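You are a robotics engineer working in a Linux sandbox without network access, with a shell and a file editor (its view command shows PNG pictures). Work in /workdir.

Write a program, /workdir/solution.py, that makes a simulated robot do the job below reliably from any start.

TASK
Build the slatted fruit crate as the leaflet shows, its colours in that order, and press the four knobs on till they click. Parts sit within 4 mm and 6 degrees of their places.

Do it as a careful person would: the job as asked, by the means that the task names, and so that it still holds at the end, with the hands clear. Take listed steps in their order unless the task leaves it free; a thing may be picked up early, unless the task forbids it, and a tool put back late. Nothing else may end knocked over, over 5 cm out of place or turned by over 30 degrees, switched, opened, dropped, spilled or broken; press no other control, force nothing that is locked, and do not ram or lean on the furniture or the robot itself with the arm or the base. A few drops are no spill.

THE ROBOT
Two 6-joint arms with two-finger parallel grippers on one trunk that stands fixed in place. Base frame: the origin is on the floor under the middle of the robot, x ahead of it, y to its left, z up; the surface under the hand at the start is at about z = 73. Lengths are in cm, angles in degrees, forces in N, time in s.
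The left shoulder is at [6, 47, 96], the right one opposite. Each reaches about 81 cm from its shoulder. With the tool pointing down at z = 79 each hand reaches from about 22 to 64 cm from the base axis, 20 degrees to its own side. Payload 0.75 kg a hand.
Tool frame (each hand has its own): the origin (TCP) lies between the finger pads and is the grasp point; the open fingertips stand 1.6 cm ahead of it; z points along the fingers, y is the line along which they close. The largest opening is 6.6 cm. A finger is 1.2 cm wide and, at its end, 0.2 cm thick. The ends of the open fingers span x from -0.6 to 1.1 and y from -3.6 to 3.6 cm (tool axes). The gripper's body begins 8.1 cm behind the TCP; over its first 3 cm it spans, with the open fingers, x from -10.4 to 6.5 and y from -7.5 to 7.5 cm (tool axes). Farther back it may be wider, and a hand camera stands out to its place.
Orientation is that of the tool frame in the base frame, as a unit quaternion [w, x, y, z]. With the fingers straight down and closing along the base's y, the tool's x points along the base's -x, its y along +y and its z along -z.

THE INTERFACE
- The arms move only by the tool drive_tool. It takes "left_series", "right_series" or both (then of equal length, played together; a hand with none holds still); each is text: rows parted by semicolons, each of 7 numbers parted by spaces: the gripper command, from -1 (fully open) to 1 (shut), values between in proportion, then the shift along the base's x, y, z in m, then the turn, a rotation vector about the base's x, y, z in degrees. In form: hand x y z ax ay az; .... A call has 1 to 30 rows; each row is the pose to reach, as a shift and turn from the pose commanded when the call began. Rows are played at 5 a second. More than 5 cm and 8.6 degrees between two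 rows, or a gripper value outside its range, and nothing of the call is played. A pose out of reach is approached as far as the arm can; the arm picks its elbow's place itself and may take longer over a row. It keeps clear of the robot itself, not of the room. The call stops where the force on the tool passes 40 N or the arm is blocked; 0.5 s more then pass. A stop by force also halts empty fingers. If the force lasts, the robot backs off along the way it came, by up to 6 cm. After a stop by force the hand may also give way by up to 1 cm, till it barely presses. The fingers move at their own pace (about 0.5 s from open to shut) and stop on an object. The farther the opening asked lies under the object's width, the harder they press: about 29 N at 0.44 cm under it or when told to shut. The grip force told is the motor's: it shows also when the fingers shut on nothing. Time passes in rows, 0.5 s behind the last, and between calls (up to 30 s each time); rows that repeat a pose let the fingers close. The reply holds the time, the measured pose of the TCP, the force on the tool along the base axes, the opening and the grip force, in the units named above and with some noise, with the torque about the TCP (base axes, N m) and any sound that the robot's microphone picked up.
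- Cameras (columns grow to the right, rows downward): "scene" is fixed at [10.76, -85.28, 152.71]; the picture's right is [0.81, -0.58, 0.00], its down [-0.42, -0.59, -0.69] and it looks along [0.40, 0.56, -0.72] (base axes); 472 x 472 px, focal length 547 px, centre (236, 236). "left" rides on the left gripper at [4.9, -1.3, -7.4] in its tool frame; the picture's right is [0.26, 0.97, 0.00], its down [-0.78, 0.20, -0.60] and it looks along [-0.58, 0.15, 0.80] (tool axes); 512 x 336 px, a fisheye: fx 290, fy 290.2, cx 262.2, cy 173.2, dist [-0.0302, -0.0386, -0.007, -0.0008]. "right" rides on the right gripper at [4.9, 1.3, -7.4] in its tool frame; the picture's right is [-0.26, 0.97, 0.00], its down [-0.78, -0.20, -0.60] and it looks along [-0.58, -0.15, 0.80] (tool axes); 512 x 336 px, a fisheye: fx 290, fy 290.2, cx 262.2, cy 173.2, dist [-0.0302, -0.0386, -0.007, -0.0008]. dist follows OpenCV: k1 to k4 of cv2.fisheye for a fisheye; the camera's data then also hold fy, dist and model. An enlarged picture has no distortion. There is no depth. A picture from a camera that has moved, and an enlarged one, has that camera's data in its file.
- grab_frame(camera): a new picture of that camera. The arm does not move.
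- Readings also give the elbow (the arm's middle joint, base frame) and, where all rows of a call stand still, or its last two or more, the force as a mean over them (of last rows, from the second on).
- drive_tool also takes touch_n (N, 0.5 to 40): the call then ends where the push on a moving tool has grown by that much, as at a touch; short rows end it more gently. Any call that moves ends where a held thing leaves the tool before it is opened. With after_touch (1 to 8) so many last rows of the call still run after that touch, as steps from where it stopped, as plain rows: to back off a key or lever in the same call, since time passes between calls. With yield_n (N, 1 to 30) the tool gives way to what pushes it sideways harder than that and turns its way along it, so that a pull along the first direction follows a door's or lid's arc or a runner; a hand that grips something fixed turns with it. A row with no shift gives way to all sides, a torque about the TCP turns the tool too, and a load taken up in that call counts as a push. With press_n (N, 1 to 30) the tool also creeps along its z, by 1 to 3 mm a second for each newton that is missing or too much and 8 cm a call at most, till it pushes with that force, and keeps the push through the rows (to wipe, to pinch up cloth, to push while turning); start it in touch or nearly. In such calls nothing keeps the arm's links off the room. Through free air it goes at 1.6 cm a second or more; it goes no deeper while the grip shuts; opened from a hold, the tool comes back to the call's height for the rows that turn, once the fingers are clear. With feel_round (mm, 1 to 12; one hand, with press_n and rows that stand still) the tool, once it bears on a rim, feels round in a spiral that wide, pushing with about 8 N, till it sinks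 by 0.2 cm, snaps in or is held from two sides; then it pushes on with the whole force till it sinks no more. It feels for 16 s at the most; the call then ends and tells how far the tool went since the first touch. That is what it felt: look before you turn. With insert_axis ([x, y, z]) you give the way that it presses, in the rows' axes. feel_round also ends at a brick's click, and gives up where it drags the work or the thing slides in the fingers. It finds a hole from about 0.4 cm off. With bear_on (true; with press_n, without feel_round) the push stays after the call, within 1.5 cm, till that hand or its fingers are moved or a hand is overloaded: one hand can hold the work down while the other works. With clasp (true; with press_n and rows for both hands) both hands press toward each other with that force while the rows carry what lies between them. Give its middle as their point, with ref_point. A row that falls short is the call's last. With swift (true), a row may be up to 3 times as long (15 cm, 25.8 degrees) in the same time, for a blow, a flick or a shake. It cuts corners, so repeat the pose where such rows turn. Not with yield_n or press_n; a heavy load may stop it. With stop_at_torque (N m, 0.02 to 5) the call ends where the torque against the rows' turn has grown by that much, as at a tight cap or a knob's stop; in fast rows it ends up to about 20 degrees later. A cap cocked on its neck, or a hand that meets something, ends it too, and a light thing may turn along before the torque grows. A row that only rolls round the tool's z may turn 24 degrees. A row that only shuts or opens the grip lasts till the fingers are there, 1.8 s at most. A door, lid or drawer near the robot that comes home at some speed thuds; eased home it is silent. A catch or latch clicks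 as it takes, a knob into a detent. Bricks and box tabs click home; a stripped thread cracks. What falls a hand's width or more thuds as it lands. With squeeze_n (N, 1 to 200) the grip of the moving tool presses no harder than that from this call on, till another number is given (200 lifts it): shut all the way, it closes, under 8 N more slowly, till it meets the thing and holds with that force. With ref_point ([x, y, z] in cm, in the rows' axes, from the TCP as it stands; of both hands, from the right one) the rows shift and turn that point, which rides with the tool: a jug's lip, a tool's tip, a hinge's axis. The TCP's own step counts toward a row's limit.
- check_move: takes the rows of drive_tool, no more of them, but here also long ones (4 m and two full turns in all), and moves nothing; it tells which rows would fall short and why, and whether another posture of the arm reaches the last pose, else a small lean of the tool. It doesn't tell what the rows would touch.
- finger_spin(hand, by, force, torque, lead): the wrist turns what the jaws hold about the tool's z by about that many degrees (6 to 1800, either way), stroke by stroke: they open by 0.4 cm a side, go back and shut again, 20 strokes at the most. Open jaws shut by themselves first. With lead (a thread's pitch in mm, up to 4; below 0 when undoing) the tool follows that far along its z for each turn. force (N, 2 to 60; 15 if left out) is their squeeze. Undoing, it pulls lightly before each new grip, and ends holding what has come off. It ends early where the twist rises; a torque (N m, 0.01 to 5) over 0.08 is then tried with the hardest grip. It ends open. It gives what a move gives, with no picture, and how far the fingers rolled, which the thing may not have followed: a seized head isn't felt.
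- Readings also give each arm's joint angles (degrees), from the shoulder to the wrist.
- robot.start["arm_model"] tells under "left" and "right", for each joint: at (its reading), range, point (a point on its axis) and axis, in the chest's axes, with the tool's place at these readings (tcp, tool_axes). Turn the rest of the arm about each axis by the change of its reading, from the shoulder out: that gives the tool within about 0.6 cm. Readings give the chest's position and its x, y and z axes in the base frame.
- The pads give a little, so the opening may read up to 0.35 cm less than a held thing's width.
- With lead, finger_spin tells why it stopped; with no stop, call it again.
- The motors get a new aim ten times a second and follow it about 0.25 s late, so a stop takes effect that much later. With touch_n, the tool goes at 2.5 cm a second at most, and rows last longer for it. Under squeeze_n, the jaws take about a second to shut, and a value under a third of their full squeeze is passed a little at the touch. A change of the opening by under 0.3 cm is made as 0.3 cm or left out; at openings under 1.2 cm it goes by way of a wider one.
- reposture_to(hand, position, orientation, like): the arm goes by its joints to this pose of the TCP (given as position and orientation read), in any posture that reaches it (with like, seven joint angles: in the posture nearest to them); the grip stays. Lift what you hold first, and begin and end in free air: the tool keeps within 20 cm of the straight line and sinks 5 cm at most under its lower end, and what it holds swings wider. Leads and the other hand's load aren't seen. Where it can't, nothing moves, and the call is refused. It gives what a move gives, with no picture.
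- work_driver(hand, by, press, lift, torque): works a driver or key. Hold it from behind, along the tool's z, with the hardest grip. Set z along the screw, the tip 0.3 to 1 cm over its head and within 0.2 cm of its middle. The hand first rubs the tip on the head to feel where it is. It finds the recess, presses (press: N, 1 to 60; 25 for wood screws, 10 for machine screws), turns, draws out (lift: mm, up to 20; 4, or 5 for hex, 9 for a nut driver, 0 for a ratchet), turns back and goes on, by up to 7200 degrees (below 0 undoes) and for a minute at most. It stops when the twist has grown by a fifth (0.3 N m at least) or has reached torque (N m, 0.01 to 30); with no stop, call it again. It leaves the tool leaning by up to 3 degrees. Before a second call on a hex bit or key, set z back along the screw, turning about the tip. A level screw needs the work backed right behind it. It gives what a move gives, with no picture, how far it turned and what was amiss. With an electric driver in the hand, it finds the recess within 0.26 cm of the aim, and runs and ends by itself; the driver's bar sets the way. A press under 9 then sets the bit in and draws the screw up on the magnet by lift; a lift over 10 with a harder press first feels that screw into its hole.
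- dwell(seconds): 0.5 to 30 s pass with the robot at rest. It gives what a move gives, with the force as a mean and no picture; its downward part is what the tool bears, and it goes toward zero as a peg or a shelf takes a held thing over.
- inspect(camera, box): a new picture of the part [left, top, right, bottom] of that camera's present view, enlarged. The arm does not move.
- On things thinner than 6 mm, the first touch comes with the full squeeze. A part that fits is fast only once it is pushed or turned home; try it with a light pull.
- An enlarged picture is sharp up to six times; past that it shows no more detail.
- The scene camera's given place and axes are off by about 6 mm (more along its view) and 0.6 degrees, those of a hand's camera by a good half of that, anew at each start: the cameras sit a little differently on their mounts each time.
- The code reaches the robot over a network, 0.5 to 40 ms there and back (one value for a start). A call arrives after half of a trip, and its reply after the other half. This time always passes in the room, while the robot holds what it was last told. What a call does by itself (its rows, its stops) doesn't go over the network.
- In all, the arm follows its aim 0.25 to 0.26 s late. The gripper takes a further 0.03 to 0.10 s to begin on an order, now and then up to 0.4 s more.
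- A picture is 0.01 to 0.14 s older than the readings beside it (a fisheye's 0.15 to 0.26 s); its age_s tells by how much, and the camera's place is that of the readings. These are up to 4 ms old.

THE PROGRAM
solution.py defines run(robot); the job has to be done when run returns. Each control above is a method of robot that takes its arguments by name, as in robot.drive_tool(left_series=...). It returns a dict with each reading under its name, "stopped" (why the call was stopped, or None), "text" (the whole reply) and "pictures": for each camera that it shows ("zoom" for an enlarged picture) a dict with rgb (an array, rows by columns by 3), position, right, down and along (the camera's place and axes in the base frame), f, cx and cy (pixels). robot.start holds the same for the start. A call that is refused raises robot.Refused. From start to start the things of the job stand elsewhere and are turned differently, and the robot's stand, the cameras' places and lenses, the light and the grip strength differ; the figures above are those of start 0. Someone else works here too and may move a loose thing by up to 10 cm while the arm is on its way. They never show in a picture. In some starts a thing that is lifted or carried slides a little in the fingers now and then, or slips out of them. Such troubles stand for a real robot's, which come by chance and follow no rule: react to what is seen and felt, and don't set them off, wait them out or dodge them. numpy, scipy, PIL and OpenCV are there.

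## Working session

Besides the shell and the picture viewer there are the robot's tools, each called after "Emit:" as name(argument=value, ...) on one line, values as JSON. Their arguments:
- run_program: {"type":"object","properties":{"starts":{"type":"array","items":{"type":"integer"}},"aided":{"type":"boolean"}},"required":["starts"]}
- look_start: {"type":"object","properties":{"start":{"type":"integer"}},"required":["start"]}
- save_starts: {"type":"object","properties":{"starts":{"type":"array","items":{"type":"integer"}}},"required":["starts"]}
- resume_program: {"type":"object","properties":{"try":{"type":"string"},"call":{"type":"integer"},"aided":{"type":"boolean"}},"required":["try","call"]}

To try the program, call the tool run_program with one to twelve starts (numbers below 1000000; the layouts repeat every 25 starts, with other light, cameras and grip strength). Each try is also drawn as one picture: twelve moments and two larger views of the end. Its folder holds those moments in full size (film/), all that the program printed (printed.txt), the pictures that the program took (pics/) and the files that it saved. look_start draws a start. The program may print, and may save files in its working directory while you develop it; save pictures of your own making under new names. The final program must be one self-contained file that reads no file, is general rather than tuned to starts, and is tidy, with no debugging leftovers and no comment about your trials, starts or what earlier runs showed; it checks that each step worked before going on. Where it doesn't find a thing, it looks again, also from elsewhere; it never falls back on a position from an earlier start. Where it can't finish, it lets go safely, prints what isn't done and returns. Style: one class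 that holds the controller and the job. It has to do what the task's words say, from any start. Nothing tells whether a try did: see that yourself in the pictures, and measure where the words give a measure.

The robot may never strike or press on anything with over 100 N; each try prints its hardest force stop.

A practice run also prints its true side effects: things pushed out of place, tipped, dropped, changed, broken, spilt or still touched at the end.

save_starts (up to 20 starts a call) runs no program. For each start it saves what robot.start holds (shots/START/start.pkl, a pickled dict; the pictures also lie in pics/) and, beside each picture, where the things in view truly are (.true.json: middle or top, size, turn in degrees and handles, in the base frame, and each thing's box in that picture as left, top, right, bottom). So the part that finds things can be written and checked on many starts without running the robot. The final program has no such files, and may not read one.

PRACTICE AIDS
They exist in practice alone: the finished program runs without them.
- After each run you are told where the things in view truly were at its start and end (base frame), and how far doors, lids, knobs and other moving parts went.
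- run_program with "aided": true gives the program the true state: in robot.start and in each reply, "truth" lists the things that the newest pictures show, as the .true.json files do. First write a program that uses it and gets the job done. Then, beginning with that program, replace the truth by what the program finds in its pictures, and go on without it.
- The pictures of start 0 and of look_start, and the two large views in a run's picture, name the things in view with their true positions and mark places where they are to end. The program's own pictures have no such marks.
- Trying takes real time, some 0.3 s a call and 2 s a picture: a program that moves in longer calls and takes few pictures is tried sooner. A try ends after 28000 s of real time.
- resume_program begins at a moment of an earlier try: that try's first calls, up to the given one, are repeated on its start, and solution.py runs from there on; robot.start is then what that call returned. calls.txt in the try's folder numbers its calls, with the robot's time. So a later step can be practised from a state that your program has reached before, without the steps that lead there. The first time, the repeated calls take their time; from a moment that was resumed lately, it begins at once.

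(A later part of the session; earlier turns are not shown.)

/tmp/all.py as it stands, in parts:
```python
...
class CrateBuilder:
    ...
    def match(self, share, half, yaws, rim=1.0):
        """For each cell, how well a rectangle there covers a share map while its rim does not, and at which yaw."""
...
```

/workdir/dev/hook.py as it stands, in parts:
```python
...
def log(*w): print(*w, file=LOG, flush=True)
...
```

```bash
cd /workdir; cat src/f_hand.py src/g_job.py; cat dev/hook.py dev/st.py dev/build.sh dev/m1.py
```

```text
    # Surveying

    def tour(self, stride):
        """Pictures of the whole table from every so many of the hands' viewpoints, and from the scene camera."""
        views, side = [], self.robot.start["pictures"]["scene"]["position"][1]
        for arm in (self.left, self.right):
            for number, (x, y, z, *angles) in enumerate(VIEWPOINTS[arm.hand][::stride]):
                yaw, pitch, roll = np.array(angles) * RAD
                self.visit(arm, frame(about(2, yaw) @ about(1, pitch) @ about(0, roll) @ DOWN, [x, y, z]), OPEN)
                views.append(self.look(arm))
                arm.drag = np.clip(self.now[arm.hand + "_ft_force"][2], arm.drag, 12)
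                if number == 0 and (side > 0) == (arm is self.left):
                    views += [self.scene_tile(left, top) for left in (0, 157, 314) for top in (0, 157, 314)]
        return views

    def scene_tile(self, left, top):
        reply = self.robot.inspect(camera="scene", box=[left, top, left + 157, top + 157])
        return self.new_view(reply["pictures"]["zoom"], None)

    def survey(self, stride):
        """Maps everything anew; the first survey also calibrates the arms and the cameras."""
        first = self.crate is None
        views = self.tour(1 if first else stride)
        if first:
            self.calibrate(views)
            self.balance_white(views)
        shares = self.top_view(views)
        if first:
            self.map_furniture(shares)
        self.parts = [part for part in self.parts if part.state in ON_POSTS]
        self.map_crate(shares, views)
        self.map_top(views)
        self.map_seats(views)
        self.map_parts(shares, views)
        if first:
            self.map_floor()
        for part in self.parts:
            if (part.kind, part.state) == ("knob", "loose") and (lying(part.pose) or part.quality < 0.78):
                self.study(part, views)

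    def study(self, knob, views):
        """Looks at a knob closely from several sides, to see which way its bore points."""
        place, tops = knob.pose[:3, 3], self.heights(2.0)
        tools = frame(about(2, np.arange(0, 360, 60) * RAD) @ DOWN, place) @ frame(place=[4, 0, -9])
        free = [np.isfinite(self.strain(arm, tools)) & (self.clearance(tools, OPEN, tops) > 2) for arm in (self.right, self.left)]
        arm, free = max(zip((self.right, self.left), free), key=lambda pair: pair[1].sum())
        close = []
        for tool in tools[free][:4]:
            self.visit(arm, tool, OPEN)
            close.append(self.enlarge(self.look(arm), place, 2.5))
        for _ in range(2):
            self.recognise(knob, place[:2], 0.0, close if len(close) > 1 else close + views)
            for view in close:
                seen = self.fit(knob, [view], knob.pose, (0.2, 0.2, 0.05, 0.1, 0.1, 0.1), (0.3, 0.2))[0]
                view.pose = shifted(view.pose, (knob.pose - seen)[:3, 3])

    def confirm(self, part, view, doubt, guesses=(), least=0.3):
        if part.kind == "knob":
            view, least = self.enlarge(view, part.pose[:3, 3], 2.5), 0.55
        if not self.relocate(part, [view], doubt, guesses, least):
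            raise Setback(f"the {part.colour} {part.kind} part is not where it should be")

    def check_hold(self, arm, view, least):
        """Measures how the held part sits in the fingers, in which it may have slid or drooped."""
        part, pads, hold = arm.load, frame(place=[0.42, 0, 1]), squared(arm.hold, arm.nominal)
        part.pose = view.tool @ hold
        if part.kind == "knob":
            self.confirm(part, view, (0.4, 0.4, 0.3, 0.3, 0.3, 0.3))
        else:
            droops, slides = combos((0, -6, 6, -13, 13), (0, -1, 1))[:, 1:]
            guesses = view.tool @ pads @ frame(about(1, droops * RAD)) @ inverse(pads) @ hold
            self.confirm(part, view, (0.5, 0.12, 0.4, 1.5, 3, 0.7), guesses @ frame(place=np.outer(slides, [1, 0, 0])), least)
        arm.hold = inverse(view.tool) @ part.pose

    # Handling

    def pick(self, plan):
        arm, part = plan.arm, plan.part
        grasp = inverse(part.pose) @ plan.tool
        self.visit(arm, self.raised(arm, plan.tool, 5.5), plan.opening)
        self.confirm(part, self.look(arm), (0.5, 0.5, 0.25, 1.5, 0.4, 3), part.pose @ SLIDES, 0.5)
        arm.source = part.pose @ grasp
        height = self.sink(arm, arm.source, (3.2, 1.8, 0.9, 0.4, 0.1, 0))
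        if height > 0.9 or abs(self.grip(arm, 0) - plan.width) > 0.6:
            self.botched.append(arm.source)
            raise Setback(f"the fingers missed the {part.colour} {part.kind} part")
        arm.load, part.state = part, "held"
        arm.hold = arm.nominal = inverse(shifted(arm.source, height * UP)) @ arm.source @ plan.hold
        self.lift(arm, 1.5, 4, pace=0.5)
        self.check_hold(arm, self.look(arm), 0.3)

    def release(self, arm, state):
        arm.load.state, arm.load = state, None
        self.grip(arm, max(self.now[arm.hand + "_opening"] + 1.4, 2.6))

    def put(self, arm, tool):
        self.visit(arm, self.raised(arm, tool, 3.5))
        self.sink(arm, tool, (1.8, 0.9, 0.4, 0.1))
        self.release(arm, "loose")

    def move(self, plan):
        """Takes a part and lays it on the best free place that the hold allows."""
        arm, part = plan.arm, plan.part
        goals, rests, costs = self.spots(part, plan.aside)
        self.pick(plan)
        grasp = Record(tools=[None], holds=arm.hold[None], opening=[None], cost=np.zeros(1), width=plan.width)
        plan = self.cheapest(arm, part, goals, costs, False, grasp)
        if plan is None:
            raise Setback(f"the {part.colour} {part.kind} part cannot be laid down as it is held")
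        tool = plan.goal @ inverse(arm.hold)
        self.put(arm, shifted(tool, max(0.1, 0.2 - self.clearance(tool, plan.width + 1.2, self.heights(0))) * UP))
        part.pose = rests[plan.number]
        if abs(roll_of(plan.goal) - roll_of(part.pose)) > 0.1:
            if part.kind == "handle":
                self.grip(arm, 4.2)
            tool = self.tool(arm)
            self.lead(arm, np.linspace(tool, shifted(backed(tool), 0.2 * UP), 4)[1:], 0.4)
        self.lift(arm, 2.5, 5.5)
        self.confirm(part, self.look(arm), (0.7, 0.7, 0.1, 2, 0.5, 4), part.pose @ SLIDES, 0.4)

    def drag(self, plan):
        """Slides a slat that cannot be gripped where it lies."""
        arm = plan.arm
        self.visit(arm, self.raised(arm, plan.tools[0], 5.5), 3.6)
        self.grip(arm, 0)
        if self.sink(arm, plan.tools[0], (3.2, 1.8, 0.9, 0.4, 0.1, 0)) > 0.6:
            raise Setback(f"the fingers did not get to the {plan.part.colour} {plan.part.kind} part")
        self.lead(arm, shifted(plan.tools, -0.6 * UP), 0.3)
        self.lift(arm, 2, 5)
        self.survey(2)

    def pull(self, pull):
        """Slides the crate floor along a path, holding one of its beams."""
        arm = self.right
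        self.visit(arm, self.raised(arm, self.crate.pose @ pull.grip, 6), 4.2)
        self.confirm(self.crate, self.look(arm), (0.5, 0.5, 0.2, 0.2, 0.2, 3))
        if self.sink(arm, self.crate.pose @ pull.grip, (3.2, 1.8, 0.9, 0.4, 0.1, 0)) > 0.6:
            raise Setback("the fingers did not get round the crate floor's beam")
        if abs(self.grip(arm, 0, squeeze_n=20) - 2.4) > 0.7:
            raise Setback("the fingers missed the crate floor")
        for end in pull.path[1:]:
            self.lead(arm, end @ pull.grip, 0.4)
        self.crate.pose = pull.path[-1]
        self.grip(arm, 4.2, squeeze_n=200)
        self.lift(arm, 3, 6, 9, 12)
        self.confirm(self.crate, self.look(arm), (1, 1, 0.05, 0.2, 0.2, 5))

    # Building

    def sight(self, arm):
        """Measures the held part, if any, and the crate in one picture."""
        view = self.look(arm)
        if arm.load:
            self.check_hold(arm, view, 0.5)
        self.confirm(self.crate, view, CRATE_DOUBT)
        return view

    def miss(self, pose, kind, seat):
        """Where the holes of a part in this pose are, measured from their seat, in the base's axes."""
        holes = spine_of(kind)[::10]
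        return carry(pose, holes) - carry(self.crate.pose @ seat, holes)

    def aim_at(self, arm, seat, rise):
        return shifted(self.crate.pose @ seat, rise * UP) @ inverse(arm.hold)

    def engage(self, arm, seat, tips):
        """Sets the held part on its posts, not so deep that it could jam; tells whether they have come through."""
        part, depth = arm.load, max(1.0, 0.15 * HOLE[arm.load.kind])
        self.lead(arm, self.aim_at(arm, seat, tips + 3.3))
        self.sight(arm)
        goal = self.aim_at(arm, seat, tips)
        for rise in (2.2, 1.4, 0.9, 0.6, 0.45, 0.35, 0.3, 0.25):
            self.sink(arm, goal, [rise])
            if rise < 0.7 and length(self.miss(self.tool(arm) @ arm.hold, part.kind, seat)[:, :2]).max() < 0.09:
                break
        self.sink(arm, goal, np.linspace(0.1, -depth, 4), 6)
        view = self.look(arm)
        self.check_hold(arm, view, 0.5)
        self.relocate(self.crate, [view], CRATE_DOUBT)
        miss = self.miss(part.pose, part.kind, seat)
        return miss[:, 2].max() < tips - depth / 2 and length(miss[:, :2]).max() < 0.5

    def thread(self, arm, seat):
        """Brings the held part down its posts and lets go; tells whether it has stuck on the way."""
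        part = arm.load
        tips = POST_TOP - SHAPES[part.kind].corners[:, 2].min() - seat[2, 3]
        self.clicked = False
        self.visit(arm, self.aim_at(arm, seat, tips + 5))
        for _ in range(3):
            if self.engage(arm, seat, tips):
                break
            self.lead(arm, [self.aim_at(arm, seat, tips + rise) for rise in (0.3, 1.5, 4.5)], 0.5)
        else:
            raise Setback(f"the {part.colour} {part.kind} part does not go onto the posts")
        part.state, part.seat, place = "threaded", seat, self.crate.pose @ seat
        height = self.miss(part.pose, part.kind, seat)[:, 2].mean()
        goal = shifted(frame(about(2, yaw_of(part.pose) - yaw_of(place)) @ place[:3, :3], part.pose[:3, 3]), -height * UP)
        goal = goal @ inverse(arm.hold)
        lowest = max(0.15, 0.2 - self.clearance(goal, 3.6, self.heights(0.6, part)))
        if part.kind != "knob":
            height = self.sink(arm, goal, np.linspace(height, lowest, int(abs(height - lowest) / 1.1) + 2)[1:], 6)
        self.release(arm, "threaded")
        self.lift(arm, *np.linspace(0, max(6, tips + 3 - height), 5)[1:])
        self.check_seat(part, self.sight(arm))
        return height > lowest + 0.6

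    def check_seat(self, part, view):
        """Measures how high each end of a threaded part is over its seat."""
        part.pose = self.crate.pose @ part.seat
        play = 0.3 if part.kind == "knob" else 0.06
        part.state = "loose"
        self.confirm(part, view, (play, play, 0.5, 1, 3, 0.3), self.perches(part)[1:])
        miss = self.miss(part.pose, part.kind, part.seat)
        if length(miss[:, :2]).max() > 0.8:
            raise Setback(f"the {part.colour} {part.kind} part is off its posts")
        part.state = "threaded"
        return miss[:, 2]

    def press(self, part, end, force):
        """Presses on one end of a threaded part with shut fingers; tells how high over its seat that end stays."""
        arm, top = self.right, [end * max(0, HOLE[part.kind] - CHOKE), 0, SHAPES[part.kind].corners[:, 2].max()]
        seated = self.crate.pose @ part.seat
        stance, clear = inverse(seated) @ self.plan_press(part, carry(seated, top)), POST_TOP + 5.5 - part.seat[2, 3]
        self.visit(arm, self.raised(arm, seated @ stance, clear), 3.6)
        if part.kind == "knob":
            self.check_seat(part, self.look(arm))
            seated = shifted(seated, (part.pose - seated)[:3, 3] * [1, 1, 0])
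        else:
            self.sight(arm)
            seated = self.crate.pose @ part.seat
        self.grip(arm, 0)
        rises = np.r_[np.arange(clear - 2, 1.3, -1.1), 1.1, 0.7, 0.4, 0.1, -0.2, 14 * [-0.5]]
        height = self.sink(arm, seated @ stance, rises, force)
        self.lift(arm, *np.linspace(0, clear - height, 5)[1:])
        self.grip(arm, 3.6)
        return height

    def settle(self, part, stuck):
        """Makes sure that a threaded part is home: a knob is pressed till it clicks, a slat where it has stuck."""
        heights = self.miss(part.pose, part.kind, part.seat)[:, 2]
        if part.kind == "knob":
            for force in (22, 27, 29):
                if not self.clicked:
                    self.press(part, 0, force)
                    self.check_seat(part, self.look(self.right))
            self.silent_knobs += not self.clicked
        elif stuck or heights.max() > 0.6:
            for force in (10, 14, 18):
                felt = max(self.press(part, end, force) for end in 2 * np.argsort(-heights) - 1)
                heights = self.check_seat(part, self.sight(self.right))
                if felt < 0.6 or heights.max() < 0.3:
                    break
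            else:
                raise Setback(f"the {part.colour} {part.kind} part does not go down")
        part.state, part.pose = "built", self.crate.pose @ part.seat

    def recover(self):
        """Gets both hands empty and clear of the work; what they hold goes back to where it came from."""
        self.reserved[:] = False
        self.clicked = False
        for arm in (self.right, self.left):
            if arm.parked:
                continue
            if arm.load and arm.load.state == "held" and self.grip(arm, 0) > 0.6:
                self.botched.append(arm.source)
                self.lift(arm, 1.5, 4, pace=0.5)
                self.put(arm, shifted(arm.source, 0.3 * UP))
            elif arm.load:
                self.release(arm, arm.load.state)
            self.grip(arm, min(OPEN, max(3.6, arm.opening)), squeeze_n=200)
            self.lift(arm, 2, 5)
    # The job

    def place_crate(self):
        """Clears a way for the crate floor and draws it to where it is built."""
        stuck = []
        for _ in range(6):
            pull = self.plan_pull(stuck)
            if not pull.needed:
                break
            corridor = np.any([self.cover(self.crate, 0, pose) for pose in pull.path], 0)
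            for part in sorted(pull.crowd, key=lambda part: (part.kind == "knob", part.pose[1, 3])):
                if not any(part is other for other in stuck):
                    self.reserved = corridor | self.cover(self.crate, 0.5 if part.kind == "short" else 4, pull.path[-1])
                    plan = self.plan_move([part], aside=True)
                    if plan is None:
                        stuck.append(part)
                        break
                    self.move(plan)
            else:
                self.pull(pull)
                stuck = []
        self.reserved[:] = False

    def make_room(self):
        """Lays aside the parts that the growing crate would hem in."""
        self.reserved = self.cover(self.crate, 4)
        for part in self.parts:
            plan = part.state == "loose" and self.hemmed_in(part) and self.plan_move([part], aside=True)
            if plan:
                self.move(plan)
        self.reserved[:] = False

    def free_seats(self, step):
        taken = [part.seat[:3, 3] for part in self.parts if part.state in ON_POSTS]
        return [seat for seat in step.seats if all(length(seat[:3, 3] - place) > 1 for place in taken)]

    def complete(self, step):
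        """Fills the seats of one step of the leaflet."""
        for _ in range(14):
            seats = self.free_seats(step)
            if not seats:
                return
            turns = np.arange(0, 360, 15 if step.kind == "knob" else 180) * RAD
            seats = (np.array(seats)[:, None] @ frame(about(2, turns))).reshape(-1, 4, 4)
            parts = [part for part in self.parts if (part.kind, part.colour, part.state) == (step.kind, step.colour, "loose")]
            plans = [self.cheapest(self.right, part, self.crate.pose @ seats, np.zeros(len(seats)), True)
                     for part in parts if not lying(part.pose)]
            plan = min(filter(None, plans), key=lambda plan: plan.cost + 0.4 * min(self.apart(plan.part), 9), default=None)
            if plan:
                self.pick(plan)
                self.settle(plan.part, self.thread(self.right, seats[plan.number]))
                continue
            plan = self.plan_move(parts)
            if plan:
                self.move(plan)
                continue
            plan = step.kind != "knob" and self.plan_drag(parts)
            if not plan:
                raise Setback(f"no {step.colour} {step.kind} part can be reached")
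            self.drag(plan)
        raise Setback("the parts do not come within reach")

    def progress(self):
        return sum(part.state == "built" for part in self.parts)

    def work(self, stride):
        """Looks at everything anew and goes on from the state in which it finds the crate."""
        self.recover()
        self.survey(stride)
        for part in self.parts:
            if part.state == "threaded":
                self.settle(part, True)
        if not self.progress():
            self.place_crate()
        for step in STEPS:
            self.complete(step)
            self.make_room()

    def withdraw(self):
        for _ in range(3):
            try:
                self.recover()
                self.park(self.right)
                self.park(self.left)
                return
            except (Setback, self.robot.Refused):
                continue

    def build(self):
        """Starts anew after each setback, as long as the crate keeps growing, and tells what is left undone."""
        setbacks, trouble = 0, None
        while setbacks < 10:
            before = self.progress()
            try:
                self.work(2 - (setbacks > 1))
                break
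            except (Setback, self.robot.Refused) as error:
                setbacks, trouble = 1 + setbacks * (self.progress() == before), error
        self.withdraw()
        missing = [f"{len(self.free_seats(step))} {step.colour} {step.kind}" for step in STEPS if self.free_seats(step)]
        if missing:
            print(f"Not done: these parts are not on the crate: {', '.join(missing)}; {trouble}.")
        if self.silent_knobs:
            print(f"Not sure: {self.silent_knobs} of the knobs were pressed hard but not heard to click.")


def run(robot):
    CrateBuilder(robot).build()

# ---- dev instrumentation (never part of the final program)
import pickle, time, traceback, os
np.set_printoptions(precision=2, suppress=True, linewidth=200)
LOG = open('log.txt', 'w'); FITS = []; CALLS = [0]
def log(*w): print(*w, file=LOG, flush=True)
class Counting:
    def __init__(s, r): s.r = r; s.start = r.start; s.Refused = r.Refused
    def __getattr__(s, n):
        f = getattr(s.r, n)
        def g(**k):
            CALLS[0] += 1; r = f(**k)
            if n == 'drive_tool' or n == 'dwell':
                ex = {a: b for a, b in r.items() if a not in s.start and a not in ('pictures', 'truth', 'text') and b and 'joints allow' not in a and 'mean' not in a}
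                if ex: log('   !reply', ex)
            return r
        return g
def state(m): return pickle.dumps({k: v for k, v in m.__dict__.items() if k not in ('robot', 'now')})
def wrap_method(name, before=None, after=None):
    f = getattr(CrateBuilder, name)
    def g(m, *a, **k):
        if before: before(m, *a, **k)
        r = f(m, *a, **k)
        if after: after(m, r, *a, **k)
        return r
    setattr(CrateBuilder, name, g)
_fit = CrateBuilder.fit
def fit(m, part, views, pose, doubt, reaches, *a):
    r = _fit(m, part, views, pose, doubt, reaches, *a)
    if len(views) <= 2:
        d = step_of(inverse(pose) @ r[0]) / [1, 1, 1, RAD, RAD, RAD]
        things = [Record(**{k: v for k, v in t.__dict__.items()}) for t in m.things()]
        me = [i for i, t in enumerate(m.things()) if t is part]
        FITS.append(dict(things=things, me=me[0] if me else None, kind=part.kind, colour=part.colour, views=views, pose=pose, doubt=doubt, reaches=reaches, out=r, balance=m.balance))
        log(f'   fit#{len(FITS)-1} {part.kind} {part.state} q {r[1]:.2f} n {r[2]} d', d)
    return r
CrateBuilder.fit = fit
def T(m): return f"[{CALLS[0]} t{m.now['time']:.0f}]"
def b_pick(m, pl):
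    t = pl.tool; log(T(m), 'pick', pl.arm.hand, pl.part.kind, pl.part.colour, pl.part.pose[:3, 3], 'roll %.0f z' % (roll_of(pl.part.pose) / RAD), t[:3, 2], 'off %.1f cost %.1f' % (inverse(pl.hold)[0, 3], pl.cost))
wrap_method('pick', b_pick)
wrap_method('put', lambda m, arm, goal, *a: log(T(m), 'put', goal[:3, 3], goal[:3, 2]))
wrap_method('pull', lambda m, p: log(T(m), 'pull', p.path[0][:2, 3], p.path[-1][:2, 3], '%.0f %.0f' % (yaw_of(p.path[0]) / RAD, yaw_of(p.path[-1]) / RAD), p.grip[:3, 3], p.grip[:3, 2]))
wrap_method('thread', lambda m, arm, seat: log(T(m), 'thread', seat[:3, 3]))
wrap_method('press', lambda m, p, end, force: log(T(m), 'press', p.kind, end, force), lambda m, r, *a: log('   pressed %.2f' % r, m.clicked))
wrap_method('sink', None, lambda m, r, *a, **k: log('   sink -> %.2f' % r))
wrap_method('settle', lambda m, p, stuck: log(T(m), 'settle', p.kind, p.colour, 'stuck' if stuck else ''))
wrap_method('check_seat', None, lambda m, r, *a: log('   seat', r))
wrap_method('engage', None, lambda m, r, *a: log('   engaged', r))
wrap_method('recover', lambda m: log(T(m), 'recover'))
wrap_method('drag', lambda m, p: log(T(m), 'drag', p.arm.hand, p.part.pose[:3, 3], p.tools[[0, -1], :3, 3].ravel()))
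wrap_method('study', None, lambda m, r, k, *a: log(T(m), 'study', k.pose[:3, 3], k.pose[:3, 2], '%.2f' % k.quality))
_init = Setback.__init__
def s_init(s, w): _init(s, w); log('[%d] SETBACK' % CALLS[0], w, '<'.join(f.name for f in traceback.extract_stack()[::-1] if f.name not in ('g', 's_init'))[:70])
Setback.__init__ = s_init
wrap_method('grip', None, lambda m, r, arm, o, **k: log('   grip', round(o, 1), r, m.now[arm.hand + '_finger_force']))
def a_lead(m, r, arm, poses, *a, **k):
    g = np.reshape(poses, (-1, 4, 4))[-1]; t = m.tool(arm)
    log('     lead z %.2f err' % g[2, 3], t[:3, 3] - g[:3, 3], turn_of(t[:3, :3] @ g[:3, :3].T) / RAD, 'F', np.array(m.now[arm.hand + '_ft_force']))
wrap_method('lead', None, a_lead)
wrap_method('miss', None, lambda m, r, *a: log('   miss', r.ravel()))
def a_survey(m, r, *a):
    log(T(m), 'survey', len(m.parts), 'mat', m.mat[:2, 3], 'crate', m.crate.pose[:2, 3], 'minq %.2f' % min(getattr(p, 'quality', 1) for p in m.parts), 'built', sum(p.state == 'built' for p in m.parts))
wrap_method('survey', None, a_survey)
def a_tour(m, views, *a): pickle.dump((m.__dict__ | dict(robot=None, now=None), views), open('views%d.pkl' % CALLS[0], 'wb'))
wrap_method('tour', None, a_tour)
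def checkpoint(m, *a): open('state%d.pkl' % CALLS[0], 'wb').write(state(m))
wrap_method('complete', checkpoint); wrap_method('place_crate', checkpoint); wrap_method('recover', checkpoint)
def run(robot):
    robot = Counting(robot); t0 = time.time()
    if RESUME:
        m = CrateBuilder.__new__(CrateBuilder); m.__dict__ = pickle.load(open(RESUME, 'rb')); m.robot, m.now = robot, robot.start
        CALLS[0] = int(RESUME.split('state')[-1][:-4]); robot.start = {**robot.start, 'pictures': robot.grab_frame(camera='scene')['pictures']}
    else: m = CrateBuilder(robot)
    try: main(m)
    except Exception as e:
        log(' < '.join(f'{f.name}:{f.lineno}' for f in traceback.extract_tb(e.__traceback__)[::-1] if f.name != 'g'), repr(e)); print('FAILED', T(m), repr(e))
    print('built', sum(p.state == 'built' for p in m.parts), T(m), 'real %.0f' % (time.time() - t0))
    open('last.pkl', 'wb').write(state(m)); pickle.dump(FITS, open('fits.pkl', 'wb'))
exec(open('/workdir/dev/top.py').read().split("if __name__")[0])
import re,os
def st(p):
    m=CrateBuilder.__new__(CrateBuilder); m.__dict__=pickle.load(open('/workdir/runs/'+p,'rb')); return m
def first(run):
    n=sorted(int(re.findall(r'\d+',f)[-1]) for f in glob.glob(f'/workdir/runs/{run}/state*.pkl'))
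    return next(m for m in (st(f'{run}/state{k}.pkl') for k in n) if m.crate)
def latest(s): return sorted(os.path.basename(p) for p in glob.glob(f'/workdir/runs/0*_start{s}') if os.path.exists(p+'/state0.pkl'))[-1]
#!/bin/bash
# usage: build.sh [main.py [state.pkl]]   (no argument: the final program)
cd /workdir; cat src/[a-p]_*.py > solution.py
if [ -n "$1" ]; then echo "RESUME = '$2'" >> solution.py; cat dev/hook.py $1 >> solution.py; fi
python -m py_compile solution.py && wc -l solution.py
def main(m):
    m.build()
```

```bash
cd /workdir; for s in 19 11 20; do echo "== $s"; grep -E "SETBACK|survey|drag|pull" runs/018_start$s/log.txt | cut -c1-190; done; for s in 13 14 16 17 18 5; do echo "== $s"; grep -E "SETBACK" runs/018_start$s/log.txt | cut -c1-190; done
```

```text
== 19
[105 t148] survey 18 mat [ 43.33 -11.33] crate [ 48.03 -11.24] minq 0.79 built 0
[131] SETBACK the wood short part is not where it should be confirm<pick<move<place_crate<work<build<main<run<<module><_run_code<_
[200 t275] survey 18 mat [ 43.33 -11.33] crate [ 48.02 -11.25] minq 0.71 built 0
[267 t349] pull [ 48.02 -11.25] [ 48.  -24.5] 91 91 [-5.71  6.8   2.65] [-0.5   0.   -0.87]
[1092] SETBACK the red knob part does not go onto the posts thread<complete<work<build<main<run<<module><_run_code<_run_module_as_
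[1170 t1212] survey 18 mat [ 43.33 -11.33] crate [ 47.26 -23.27] minq 0.71 built 16
[1317] SETBACK the red knob part does not go onto the posts thread<complete<work<build<main<run<<module><_run_code<_run_module_as_
[1393 t1440] survey 18 mat [ 43.33 -11.33] crate [ 47.32 -23.29] minq 0.69 built 17
[1444] SETBACK the red knob part is not where it should be confirm<check_hold<engage<thread<complete<work<build<main<run<<module>
[1555 t1624] survey 18 mat [ 43.33 -11.33] crate [ 47.33 -23.31] minq 0.71 built 17
[1625] SETBACK the red knob part does not go onto the posts thread<complete<work<build<main<run<<module><_run_code<_run_module_as_
[1735 t1813] survey 18 mat [ 43.33 -11.33] crate [ 47.3  -23.33] minq 0.69 built 17
[1767] SETBACK the red knob part is not where it should be confirm<pick<complete<work<build<main<run<<module><_run_code<_run_modu
[1869 t1975] survey 18 mat [ 43.33 -11.33] crate [ 47.31 -23.34] minq 0.71 built 17
== 11
[88 t99] survey 18 mat [ 47.33 -14.67] crate [ 51.89 -14.6 ] minq 0.72 built 0
[113] SETBACK the wood short part is not where it should be confirm<pick<move<place_crate<work<build<main<run<<module><_run_code<_
[165 t208] survey 18 mat [ 47.33 -14.67] crate [ 51.87 -14.59] minq 0.76 built 0
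[287 t338] pull [ 51.87 -14.59] [ 39.  -21.5] 89 89 [1.95 6.8  2.67] [ 0.34  0.   -0.94]
[1053] SETBACK the right arm stopped in row 4 (right hand): the held thing left the tool; the commanded pose is now the measured one play<lead<lift<pick<move<complete<work<build<main<run<<mo
[1107 t1112] survey 18 mat [ 47.33 -14.67] crate [ 39.32 -21.07] minq 0.74 built 13
[1396] SETBACK the teal handle part is not where it should be confirm<pick<move<complete<work<build<main<run<<module><_run_code<_run
[1482 t1481] survey 18 mat [ 47.33 -14.67] crate [ 39.33 -21.04] minq 0.69 built 13
== 20
[104 t138] survey 18 mat [ 52.33 -17.  ] crate [ 57.09 -17.06] minq 0.74 built 0
[171 t214] pull [ 57.09 -17.06] [ 43.5 -24.5] 89 89 [5.71 6.8  2.65] [ 0.5   0.   -0.87]
[911] SETBACK the red knob part does not go onto the posts thread<complete<work<build<main<run<<module><_run_code<_run_module_as_
[979 t979] survey 18 mat [ 52.33 -17.  ] crate [ 43.21 -23.62] minq 0.74 built 14
[1177] SETBACK the red knob part does not go onto the posts thread<complete<work<build<main<run<<module><_run_code<_run_module_as_
[1249 t1251] survey 18 mat [ 52.33 -17.  ] crate [ 43.1  -23.57] minq 0.74 built 16
== 13
[114] SETBACK the red knob part is not where it should be confirm<pick<move<place_crate<work<build<main<run<<module><_run_code<_
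== 14
[549] SETBACK the right arm stopped in row 4 (right hand): the held thing left the tool; the commanded pose is now the measured one play<lead<lift<pick<complete<work<build<main<run<<module><
== 16
[139] SETBACK the red knob part is not where it should be confirm<pick<move<place_crate<work<build<main<run<<module><_run_code<_
== 17
== 18
[99] SETBACK the fingers missed the red knob part pick<move<place_crate<work<build<main<run<<module><_run_code<_run_modu
== 5
```

```bash
cd /workdir; grep -v "^  " runs/018_start12/log.txt | cut -c1-170 | grep -v -E "thread|settle" | head -90; cat dev/top.py | head -50; cat dev/dry.py
```

```text
[0 t0] recover
[100 t140] study [ 35.77 -25.58  75.11] [0. 0. 1.] 0.95
[100 t140] study [ 65.39 -11.75  75.05] [0. 0. 1.] 0.75
[100 t140] survey 18 mat [ 48.   -21.67] crate [ 51.83 -24.49] minq 0.70 built 0
[100 t140] pick right knob red [ 35.77 -25.58  75.11] roll 0 z [ 0.  0. -1.] off 0.4 cost 2.9
[111] SETBACK the fingers missed the red knob part pick<move<place_crate<work<build<main<run<<module><_run_code<_run_modu
[111 t153] recover
[163 t213] study [ 65.34 -11.81  75.08] [0. 0. 1.] 0.78
[163 t213] survey 18 mat [ 48.   -21.67] crate [ 51.82 -24.51] minq 0.69 built 0
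[163 t213] pick right knob red [ 35.28 -30.57  75.02] roll 0 z [ 0.18 -0.18 -0.97] off 0.1 cost 3.1
[178 t248] put [ 45.93 -57.58  75.96] [-0.18 -0.18 -0.97]
[188 t258] pull [ 51.82 -24.51] [ 45.  -24.5] 171 -179 [-1.95 -6.8   2.67] [-0.34  0.   -0.94]
[210 t279] pick right short wood [ 38.45 -38.25  74.6 ] roll -0 z [ 0.  0. -1.] off -3.5 cost 2.0
[250 t316] pick right short wood [ 56.28 -44.44  74.63] roll -0 z [ 0.  0. -1.] off 3.5 cost 1.0
[288 t349] pick right knob red [ 28.24 -27.36  74.14] roll 0 z [ 0.  0. -1.] off 0.4 cost 3.0
[303 t363] put [ 50.4  -40.63  75.96] [-0.  0. -1.]
[313 t373] pick right long blue [30.76 -6.38 74.6 ] roll 2 z [ 0.  0. -1.] off -6.5 cost 0.8
[352 t407] pick left long blue [66.3   7.1  74.62] roll 0 z [ 0.45 -0.44 -0.78] off 8.7 cost 11.7
[363] SETBACK the fingers missed the blue long part pick<move<complete<work<build<main<run<<module><_run_code<_run_module_
[363 t420] recover
[430 t510] study [ 45.97 -57.57  75.04] [0. 0. 1.] 0.93
[430 t510] survey 18 mat [ 48.   -21.67] crate [ 45.06 -25.11] minq 0.71 built 3
[430 t510] drag left [72.15  7.92 74.11] [67.2  17.76 76.17 65.98 24.66 76.17]
[506 t620] study [ 45.96 -57.57  75.04] [0. 0. 1.] 0.94
[506 t620] survey 18 mat [ 48.   -21.67] crate [ 45.06 -25.11] minq 0.70 built 3
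[506 t620] drag left [69.73 13.76 74.13] [66.23 24.31 76.17 60.86 28.81 76.17]
[583 t730] study [ 45.95 -57.57  75.06] [0. 0. 1.] 0.93
[583 t730] survey 18 mat [ 48.   -21.67] crate [ 45.07 -25.11] minq 0.71 built 3
[583 t730] pick left long blue [69.42 15.91 73.71] roll 0 z [ 0.34 -0.66 -0.67] off 8.7 cost 1.7
[597 t747] put [45.98  6.79 76.  ] [-0.   -0.73 -0.68]
[606 t755] pick right long blue [46.08 -2.44 74.57] roll 1 z [ 0.  0. -1.] off -6.5 cost 0.8
[645 t791] pick right short wood [ 35.64 -57.09  74.62] roll -0 z [ 0.  0. -1.] off 3.5 cost 0.4
[684 t830] pick right short wood [ 38.25 -43.84  74.61] roll -0 z [ 0.  0. -1.] off 3.5 cost 0.6
[722 t863] pick right long yellow [34.83  4.91 74.6 ] roll 0 z [ 0.  0. -1.] off -6.5 cost 0.6
[758 t894] pick right long yellow [51.62  4.38 74.62] roll 0 z [ 0.01  0.34 -0.94] off -7.0 cost 2.5
[794 t925] pick right short wood [ 38.09 -49.47  74.63] roll -0 z [ 0.  0. -1.] off 3.5 cost 0.6
[829 t954] pick right short wood [ 60.52 -37.54  74.62] roll -1 z [ 0.  0. -1.] off -0.4 cost -1.1
[842 t968] put [ 40.   -48.47  75.75] [-0.01  0.02 -1.  ]
[851 t977] pick right short wood [ 39.88 -48.93  74.56] roll 1 z [ 0.  0. -1.] off -3.5 cost 0.4
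[886 t1012] pick right long pink [40.44  4.73 74.6 ] roll -0 z [ 0.  0. -1.] off -6.5 cost 0.6
[920 t1042] pick left long pink [59.58  8.34 74.6 ] roll 0 z [ 0.05 -0.4  -0.91] off 8.8 cost -0.4
[934 t1057] put [40.88 14.22 75.65] [-0.11 -0.39 -0.92]
[943 t1065] pick right long pink [38.69  5.6  74.56] roll -0 z [ 0.  0. -1.] off -6.5 cost 0.6
[981 t1099] pick right handle teal [ 56.1  -50.03  74.63] roll -0 z [ 0.  0. -1.] off 3.5 cost 0.4
[1014 t1128] pick right handle teal [ 64.36 -57.4   74.63] roll 1 z [ 0.  0. -1.] off -3.5 cost 0.4
[1047 t1158] pick right knob red [ 50.74 -41.1   75.03] roll 0 z [-0.09  0.15 -0.98] off -0.1 cost 0.1
[1085 t1191] pick right knob red [39.48 -9.12 75.02] roll 0 z [ 0.  0. -1.] off -0.4 cost 0.0
[1124 t1223] press knob 0 22
[1143 t1236] pick right knob red [ 45.95 -57.57  75.06] roll 0 z [ 0.  0. -1.] off -0.4 cost 0.0
[1182 t1270] press knob 0 22
[1202] SETBACK no red knob part can be reached complete<work<build<main<run<<module><_run_code<_run_module_as_main
[1202 t1284] recover
[1254 t1346] survey 18 mat [ 48.   -21.67] crate [ 45.12 -26.13] minq 0.71 built 17
[1254] SETBACK no red knob part can be reached complete<work<build<main<run<<module><_run_code<_run_module_as_main
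[1254 t1346] recover
[1340 t1452] survey 18 mat [ 48.   -21.67] crate [ 45.11 -26.11] minq 0.71 built 17
[1340] SETBACK no red knob part can be reached complete<work<build<main<run<<module><_run_code<_run_module_as_main
[1340 t1452] recover
[1426 t1559] study [ 65.43 -11.79  75.04] [0. 0. 1.] 0.79
[1426 t1559] survey 18 mat [ 48.   -21.67] crate [ 45.1 -26.1] minq 0.71 built 17
[1426] SETBACK no red knob part can be reached complete<work<build<main<run<<module><_run_code<_run_module_as_main
[1426 t1559] recover
[1512 t1669] study [ 65.45 -11.78  75.04] [0. 0. 1.] 0.75
[1512 t1669] survey 18 mat [ 48.   -21.67] crate [ 45.11 -26.1 ] minq 0.71 built 17
[1512] SETBACK no red knob part can be reached complete<work<build<main<run<<module><_run_code<_run_module_as_main
[1512 t1669] recover
[1598 t1778] study [ 65.45 -11.77  75.02] [0. 0. 1.] 0.76
[1598 t1778] survey 18 mat [ 48.   -21.67] crate [ 45.11 -26.11] minq 0.71 built 17
[1598] SETBACK no red knob part can be reached complete<work<build<main<run<<module><_run_code<_run_module_as_main
[1598 t1778] recover
[1684 t1887] study [ 65.42 -11.79  75.07] [0. 0. 1.] 0.78
[1684 t1887] survey 18 mat [ 48.   -21.67] crate [ 45.12 -26.1 ] minq 0.71 built 17
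[1684] SETBACK no red knob part can be reached complete<work<build<main<run<<module><_run_code<_run_module_as_main
[1684 t1887] recover
[1770 t1996] study [ 65.44 -11.78  75.04] [0. 0. 1.] 0.78
[1770 t1996] survey 18 mat [ 48.   -21.67] crate [ 45.12 -26.1 ] minq 0.71 built 17
[1770] SETBACK no red knob part can be reached complete<work<build<main<run<<module><_run_code<_run_module_as_main
[1770 t1996] recover
[1856 t2103] study [ 65.42 -11.8   75.03] [0. 0. 1.] 0.76
[1856 t2103] survey 18 mat [ 48.   -21.67] crate [ 45.12 -26.1 ] minq 0.71 built 17
[1856] SETBACK no red knob part can be reached complete<work<build<main<run<<module><_run_code<_run_module_as_main
[1856 t2103] recover
[1942 t2211] study [ 65.43 -11.8   75.05] [0. 0. 1.] 0.77
[1942 t2211] survey 18 mat [ 48.   -21.67] crate [ 45.11 -26.1 ] minq 0.71 built 17
[1942] SETBACK no red knob part can be reached complete<work<build<main<run<<module><_run_code<_run_module_as_main
[1942 t2211] recover
exec(open('/workdir/dev/off.py').read())
COL=dict(wood=(200,160,90),blue=(60,60,220),yellow=(240,220,0),pink=(230,60,160),teal=(0,150,130),red=(230,0,0))
def topmap(m,k=5,title=''):
    im=np.full((int(78*k),int(134*k),3),40,np.uint8)
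    P=lambda p: np.int32(np.stack([(52-np.asarray(p)[...,1])*k,(92-np.asarray(p)[...,0])*k],-1))
    t=cv2.resize(np.uint8(m.table[::-1,::-1]),(im.shape[1],im.shape[0]),interpolation=cv2.INTER_NEAREST); im[t>0]=(110,140,170)
    cv2.fillConvexPoly(im,cv2.convexHull(P(carry(m.mat,block(*(np.array([-1,1])*h for h in MAT_HALF),[0])))),(235,235,235))
    im[cv2.resize(m.floor[::-1,::-1],(im.shape[1],im.shape[0]))>75]=(90,40,40)
    for p in [m.crate]+m.parts: cv2.fillConvexPoly(im,cv2.convexHull(P(carry(p.pose,SHAPES[p.kind].corners))),COL[p.colour])
    for a in (m.left,m.right):
        for r in (50,57): cv2.circle(im,tuple(P(a.shoulder)),r*k,(0,0,0),1)
    cv2.putText(im,title,(5,20),0,.7,(255,255,255),2)
    return im
if __name__=='__main__':
    ims=[]
    for s in sys.argv[1:]:
        d,views,st=pickle.load(open(f'/tmp/map{s}.pkl','rb')); m=CrateBuilder.__new__(CrateBuilder); m.__dict__=d
        ims.append(topmap(m,title=s))
    cv2.imwrite('/tmp/m.png',np.vstack([np.hstack(ims[i:i+2]) for i in range(0,len(ims),2)])[...,::-1])
# kinematic dry run of the planner on a stored map
exec(open('/workdir/dev/top.py').read().split("if __name__")[0])
def desc(m,pl):
    t=pl.tool; h=inverse(pl.hold); tg=pl.goal@h
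    return '%s %s/%s from %s tilt %2.0f off %4.1f -> %s yaw %4.0f roll %3.0f tilt %2.0f cost %.1f'%(pl.arm.hand[0],pl.part.kind,pl.part.colour,pl.part.pose[:2,3].round(),np.degrees(np.arccos(-t[2,2])),h[0,3],pl.goal[:2,3].round(),yaw_of(pl.goal)/RAD,roll_of(pl.goal)/RAD,np.degrees(np.arccos(np.clip(-tg[2,2],-1,1))),pl.cost)
ims=[]; V='-v' in sys.argv
for s in [a for a in sys.argv[1:] if a!='-v']:
    d,views,st=pickle.load(open(f'/tmp/map{s}.pkl','rb')); m=CrateBuilder.__new__(CrateBuilder); m.__dict__=d
    t0=time.time(); moves=[]
    def move(pl):
        moves.append(pl)
        if V or pl.cost>7: print('  move',desc(m,pl))
        pl.part.pose=pl.rest
    m.move=move
    def pull(p):
        g,p=p.grip,p.path; print('  pull',p[0][:2,3],p[-1][:2,3],'yaw %.0f->%.0f'%(yaw_of(p[0])/RAD,yaw_of(p[-1])/RAD),'far %.1f'%length(carry(p[-1],POSTS)[:,:2]-m.right.shoulder[:2]).max(),'grip',g[:3,3],g[:3,2],'after',len(moves)); m.crate.pose=p[-1]
    m.pull=pull
    print('start',s)
    try:
        m.place_crate(); ims.append(topmap(m,title=s))
        def pick(pl):
            if V or pl.cost>3: print('  build',desc(m,pl))
            m.cur=pl.part
        def thread(arm,seat):
            m.cur.state,m.cur.seat,m.cur.pose='built',seat,m.crate.pose@seat
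        m.pick,m.thread,m.settle=pick,thread,lambda *a:None
        for step in STEPS: m.complete(step)
    except Setback as e: print('  SETBACK',e); ims.append(topmap(m,title=s+' fail'))
    print('  moves',len(moves),'time %.0f'%(time.time()-t0))
ims+=[0*ims[0]]*(-len(ims)%3); cv2.imwrite('/tmp/m.png',cv2.resize(np.vstack([np.hstack(ims[i:i+3]) for i in range(0,len(ims),3)]),None,fx=.62,fy=.62,interpolation=cv2.INTER_AREA)[...,::-1])
```

```bash
cd /workdir; awk '/^\[10[0-9][0-9] .*pick right knob/{f=1} f{print} /SETBACK/{if(f)exit}' runs/018_start19/log.txt | cut -c1-150 | head -120
```

```text
[1021 t1052] pick right knob red [ 22.73 -11.17  74.22] roll 0 z [-0.3   0.17 -0.94] off 0.7 cost 0.3
     lead z 80.63 err [-0.07 -0.01  0.54] [-1.07 -0.93 -0.18] F [1.4 1.2 4.1]
   fit#251 knob loose q 0.94 n 24 d [ 0.11  0.03 -0.3   0.33 -0.01 -0.  ]
     lead z 78.02 err [-0.04 -0.1   0.13] [-0.39 -0.08  0.19] F [0.9 2.2 4. ]
     lead z 76.62 err [-0.05  0.   -0.1 ] [ 0.09  0.21 -0.24] F [1.2 2.2 4.5]
     lead z 75.72 err [ 0.   -0.09 -0.08] [ 0.05 -0.02 -0.11] F [-3.  -3.7  5.2]
     lead z 75.22 err [-0.17 -0.12 -0.09] [-0.28  0.07 -0.05] F [-4.2 -6.4  5.2]
     lead z 74.92 err [0.04 0.01 0.01] [ 0.46 -0.01  0.17] F [-4.5 -5.9  5.1]
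     lead z 74.82 err [ 0.05  0.01 -0.07] [-0.01  0.12  0.03] F [-6.  -8.8  3.7]
   sink -> -0.07
   grip 0 2.16 33.1
     lead z 78.73 err [-0.13 -0.05 -0.57] [-0.32  0.39  0.28] F [ 2.5  4.8 -7.8]
   fit#252 knob held q 0.90 n 16 d [ 0.03  0.07  0.21  0.    0.   -0.  ]
[1036 t1063] thread [ 9.8 -6.8 13.2]
     lead z 93.82 err [0.31 0.46 0.01] [-2.68  1.23 -0.38] F [1.3 1.8 4.2]
     lead z 92.12 err [-0.   -0.02 -0.98] [-0.79  0.69  0.14] F [14.5 13.9 -0.4]
   fit#253 knob held q 0.67 n 18 d [-0.01  0.15  0.5  -0.01 -0.01 -0.  ]
   fit#254 crate loose q 0.82 n 176 d [-0.16  0.09  0.05  0.01  0.09  0.08]
     lead z 90.56 err [0.04 0.07 0.02] [ 0.05  0.24 -0.14] F [15.9 12.  -1.2]
   sink -> 2.22
     lead z 89.76 err [-0.12 -0.07 -0.13] [ 0.06  0.   -0.12] F [5.3 4.6 2. ]
   sink -> 1.27
     lead z 89.26 err [0.01 0.02 0.41] [ 0.25 -0.45  0.15] F [-1.6 -0.9  0.4]
   sink -> 1.31
     lead z 88.96 err [0.1  0.02 0.66] [ 0.14 -0.69  0.13] F [-7.1 -7.7  1.2]
   sink -> 1.26
   miss [0.1  0.03 2.4  0.1  0.03 2.4 ]
     lead z 88.81 err [ 0.05 -0.07  0.08] [ 0.17  0.02 -0.09] F [1.  1.6 4.6]
   sink -> 0.53
   miss [ 0.05 -0.08  1.65  0.05 -0.08  1.65]
     lead z 88.46 err [ 0.02 -0.01  0.02] [ 0.17  0.14 -0.09] F [1.9 0.6 5.8]
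     lead z 88.09 err [-0.03 -0.11 -0.01] [-0.12 -0.11  0.22] F [2.2 0.8 5.2]
     lead z 87.73 err [-0.02 -0.08  0.16] [-0.05 -0.11 -0.12] F [-7.2 -6.9  3.9]
     lead z 87.36 err [-0.02 -0.08  0.43] [-0.02  0.02 -0.34] F [-9.5 -9.9  8.1]
   sink -> -0.57
   fit#255 knob held q 0.75 n 15 d [ 0.05  0.13  0.16 -0.   -0.   -0.  ]
   fit#256 crate loose q 0.74 n 125 d [ 0.04 -0.05  0.03  0.02 -0.11  0.07]
   miss [-0.06  0.02  0.63 -0.06  0.02  0.63]
   engaged False
     lead z 92.75 err [-0.12  0.08 -1.3 ] [-0.74  1.37  0.23] F [ 0.4  0.8 -7. ]
     lead z 91.55 err [0.1  0.13 0.18] [-0.11 -0.59  0.12] F [15.5 12.9 -0.1]
   fit#257 knob held q 0.68 n 19 d [ 0.14  0.14 -0.15 -0.01 -0.    0.  ]
   fit#258 crate loose q 0.84 n 170 d [ 0.07 -0.02 -0.01 -0.04 -0.01  0.28]
     lead z 90.59 err [-0.21 -0.07  0.04] [ 0.43  0.04 -0.05] F [-6.6 -4.6 -1.4]
   sink -> 2.24
     lead z 89.79 err [-0.04 -0.11  0.68] [ 0.32 -0.08 -0.07] F [-11.9  -8.5   0. ]
   sink -> 2.08
     lead z 89.29 err [0.07 0.03 0.05] [-0.13 -0.08 -0.14] F [-5.2 -4.6  2.4]
   sink -> 0.95
     lead z 88.99 err [0.12 0.23 0.23] [ 0.09 -0.53  0.02] F [2.5 1.8 4.2]
   sink -> 0.83
   miss [0.12 0.23 1.96 0.12 0.23 1.96]
     lead z 88.84 err [-0.01 -0.03 -0.08] [ 0.09  0.17 -0.09] F [1.5 1.2 3.4]
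   sink -> 0.37
   miss [-0.01 -0.03  1.49 -0.01 -0.03  1.49]
     lead z 88.49 err [ 0.01 -0.07  0.1 ] [-0.17  0.05  0.1 ] F [1.1 0.  5.9]
     lead z 88.12 err [ 0.   -0.09  0.03] [ 0.06 -0.19  0.15] F [2.1 0.  4.7]
     lead z 87.76 err [-0.01 -0.08  0.15] [ 0.06 -0.07  0.15] F [-10.4  -9.2   3.3]
     lead z 87.39 err [ 0.06 -0.01  0.41] [ 0.1  -0.3  -0.07] F [-10.  -10.    8.1]
   sink -> -0.59
   fit#259 knob held q 0.70 n 16 d [ 0.01  0.15  0.19  0.   -0.01 -0.  ]
   fit#260 crate loose q 0.61 n 156 d [ 0.3  -0.09  0.02 -0.01 -0.08 -0.85]
   miss [-0.05  0.05  0.66 -0.05  0.05  0.66]
   engaged False
     lead z 92.74 err [-0.2   0.07 -1.49] [-0.89  1.31 -0.15] F [ 0.6  0.  -5.9]
     lead z 91.54 err [0.1  0.03 0.22] [ 0.13 -0.07  0.04] F [14.4 13.4  0.4]
   fit#261 knob held q 0.66 n 19 d [ 0.14  0.12 -0.18 -0.01 -0.    0.  ]
   fit#262 crate loose q 0.81 n 159 d [ 0.04  0.03 -0.06 -0.    0.01 -0.17]
     lead z 90.55 err [0.01 0.07 0.73] [ 0.4  -0.65  0.15] F [3.6 2.6 4. ]
   sink -> 2.93
     lead z 89.75 err [ 0.02 -0.11  0.18] [0.17 0.07 0.12] F [-1.  -0.8  3.7]
   sink -> 1.58
     lead z 89.25 err [0.02 0.05 0.04] [ 0.14  0.07 -0.34] F [2.4 1.  4.4]
   sink -> 0.94
     lead z 88.95 err [-0.1   0.04 -0.08] [-0.19 -0.06  0.19] F [2.1 2.2 3.9]
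   sink -> 0.52
   miss [-0.1   0.04  1.64 -0.1   0.04  1.64]
     lead z 88.80 err [ 0.01  0.   -0.08] [0.04 0.07 0.23] F [-3.2 -1.3  1.9]
   sink -> 0.37
   miss [0.01 0.01 1.48 0.01 0.01 1.48]
     lead z 88.45 err [ 0.06 -0.05  0.01] [ 0.14 -0.28 -0.33] F [2.8 3.7 3.9]
     lead z 88.08 err [-0.03 -0.07  0.12] [ 0.08 -0.06  0.01] F [1.7 2.4 3.5]
     lead z 87.71 err [-0.03 -0.1   0.18] [-0.06  0.08  0.11] F [-7.1 -6.7  4.4]
     lead z 87.35 err [-0.01 -0.03  0.43] [-0.01 -0.17 -0.12] F [-11.1 -10.8   8.4]
   sink -> -0.57
   fit#263 knob held q 0.74 n 17 d [ 0.01  0.15  0.21  0.   -0.    0.  ]
   fit#264 crate loose q 0.78 n 123 d [ 0.11 -0.03  0.05  0.02 -0.05 -0.35]
   miss [-0.06  0.06  0.69 -0.06  0.06  0.69]
   engaged False
     lead z 92.69 err [-0.17  0.17 -1.41] [-0.88  1.08  0.14] F [ 1.2  0.1 -5.7]
[1092] SETBACK the red knob part does not go onto the posts thread<complete<work<build<main<run<<module><_run_code<_run_module_as_
```

```bash
cd /workdir; cat > /tmp/kn.py <<'E'
import re,glob,sys
import numpy as np
for run in sorted(glob.glob('/workdir/runs/01[58]_start*')):
    L=open(run+'/log.txt').read().split('\n'); kind=None; out=[]
    for i,l in enumerate(L):
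        m=re.match(r'\[\d+ t\d+\] pick \w+ (\w+)',l)
        if m: kind=m.group(1)
        if 'engaged' in l and kind=='knob':
            miss=[float(x) for x in re.findall(r'-?\d+\.?\d*',L[i-1].split('miss')[1])][:3]
            sk=next(float(x.split('->')[1]) for x in L[i-1:i-8:-1] if 'sink ->' in x)
            sn=any('snap' in x for x in L[i-14:i])
            seat=next((x.split('seat')[1].split()[0].strip('[]') or x.split('seat')[1].split()[1] for x in L[i:i+30] if x.strip().startswith('seat')),'') if 'True' in l else ''
            out.append('%s%.2f/%.2f%s%s'%('' if 'True' in l else 'X',miss[2],sk,'*' if sn else '', '>'+seat if seat else ''))
    print(run[-11:],' '.join(out))
E
python /tmp/kn.py
```

```text
/015_start0 0.50/-0.52>0.32 0.33/-0.82>0.53 0.26/-0.87>0.25 0.37/-0.82>0.5
/015_start1 
015_start10 X1.05/0.13 0.36/-0.79>0.33 0.43/-0.79>0.56 0.42/-0.72>0.57 X1.28/0.18 X1.29/0.24 X1.32/0.25 0.34/-0.82>0.38
015_start11 
/015_start4 0.38/-0.76>0.54 0.52/-0.63>0.71 0.51/-0.73>0.5 0.26/-0.86*>0.33
/015_start5 0.43/-0.73>0.53 0.38/-0.78>0.33 0.46/-0.74>0.54 0.24/-0.93>0.38
/015_start6 0.38/-0.77>0.59 0.39/-0.74>0.56 0.34/-0.75>0.42 0.42/-0.71>0.56
/015_start7 0.35/-0.86>0.53 0.29/-0.82>0.49 0.40/-0.80>0.41 0.32/-0.70>0.39
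018_start11 0.17/-0.93>0.19 0.21/-0.99>0.3 0.18/-1.02>0.18 0.16/-0.92>0.1
018_start12 0.06/-0.91*>0.05 0.10/-0.96>0.18 0.16/-0.87>-0.03
018_start13 0.14/-0.95>0.24 0.20/-0.95>0.23 0.13/-0.92>0.29 0.16/-0.98>0.16
018_start14 0.02/-1.00>0.13 0.14/-0.97>0.25 0.21/-0.83>0.2 0.12/-0.96>0.22
018_start15 0.16/-0.97>0.17 0.13/-0.97>0.15 0.21/-0.87>0.29
018_start16 0.07/-1.00>0.11 0.05/-0.97>0.14 0.24/-1.07>0.2 0.02/-0.90>0.19
018_start17 0.23/-0.91>0.23 0.07/-0.91>0.04 0.18/-0.96>0.28 0.22/-0.94>0.33
018_start18 0.08/-1.06>0.12 0.15/-1.01>0.21 0.04/-0.96>0.15 0.16/-0.93>0.17
018_start19 0.19/-0.90>0.26 0.07/-1.01>0.16 X0.63/-0.57 X0.66/-0.59 X0.69/-0.57 0.25/-1.00>-0.02 X1.29/0.19 X1.33/0.25 X1.29/0.25 X0.74/-0.43 X0.98/-0.25 X0.94/-0.44 X1.09/-0.01 0.07/-0.94>0.14
018_start20 X1.48/0.20 X1.45/0.29 X1.49/0.32 0.17/-0.97>0.28 0.19/-0.87>0.24 X1.74/0.48 X1.74/0.49 X1.76/0.44 0.33/-0.92>0.16 0.17/-0.94>0.13
018_start21 
/018_start5 0.19/-0.91>0.23 0.10/-0.97>0.1 0.19/-1.08>0.12 0.10/-1.06>0.17
```

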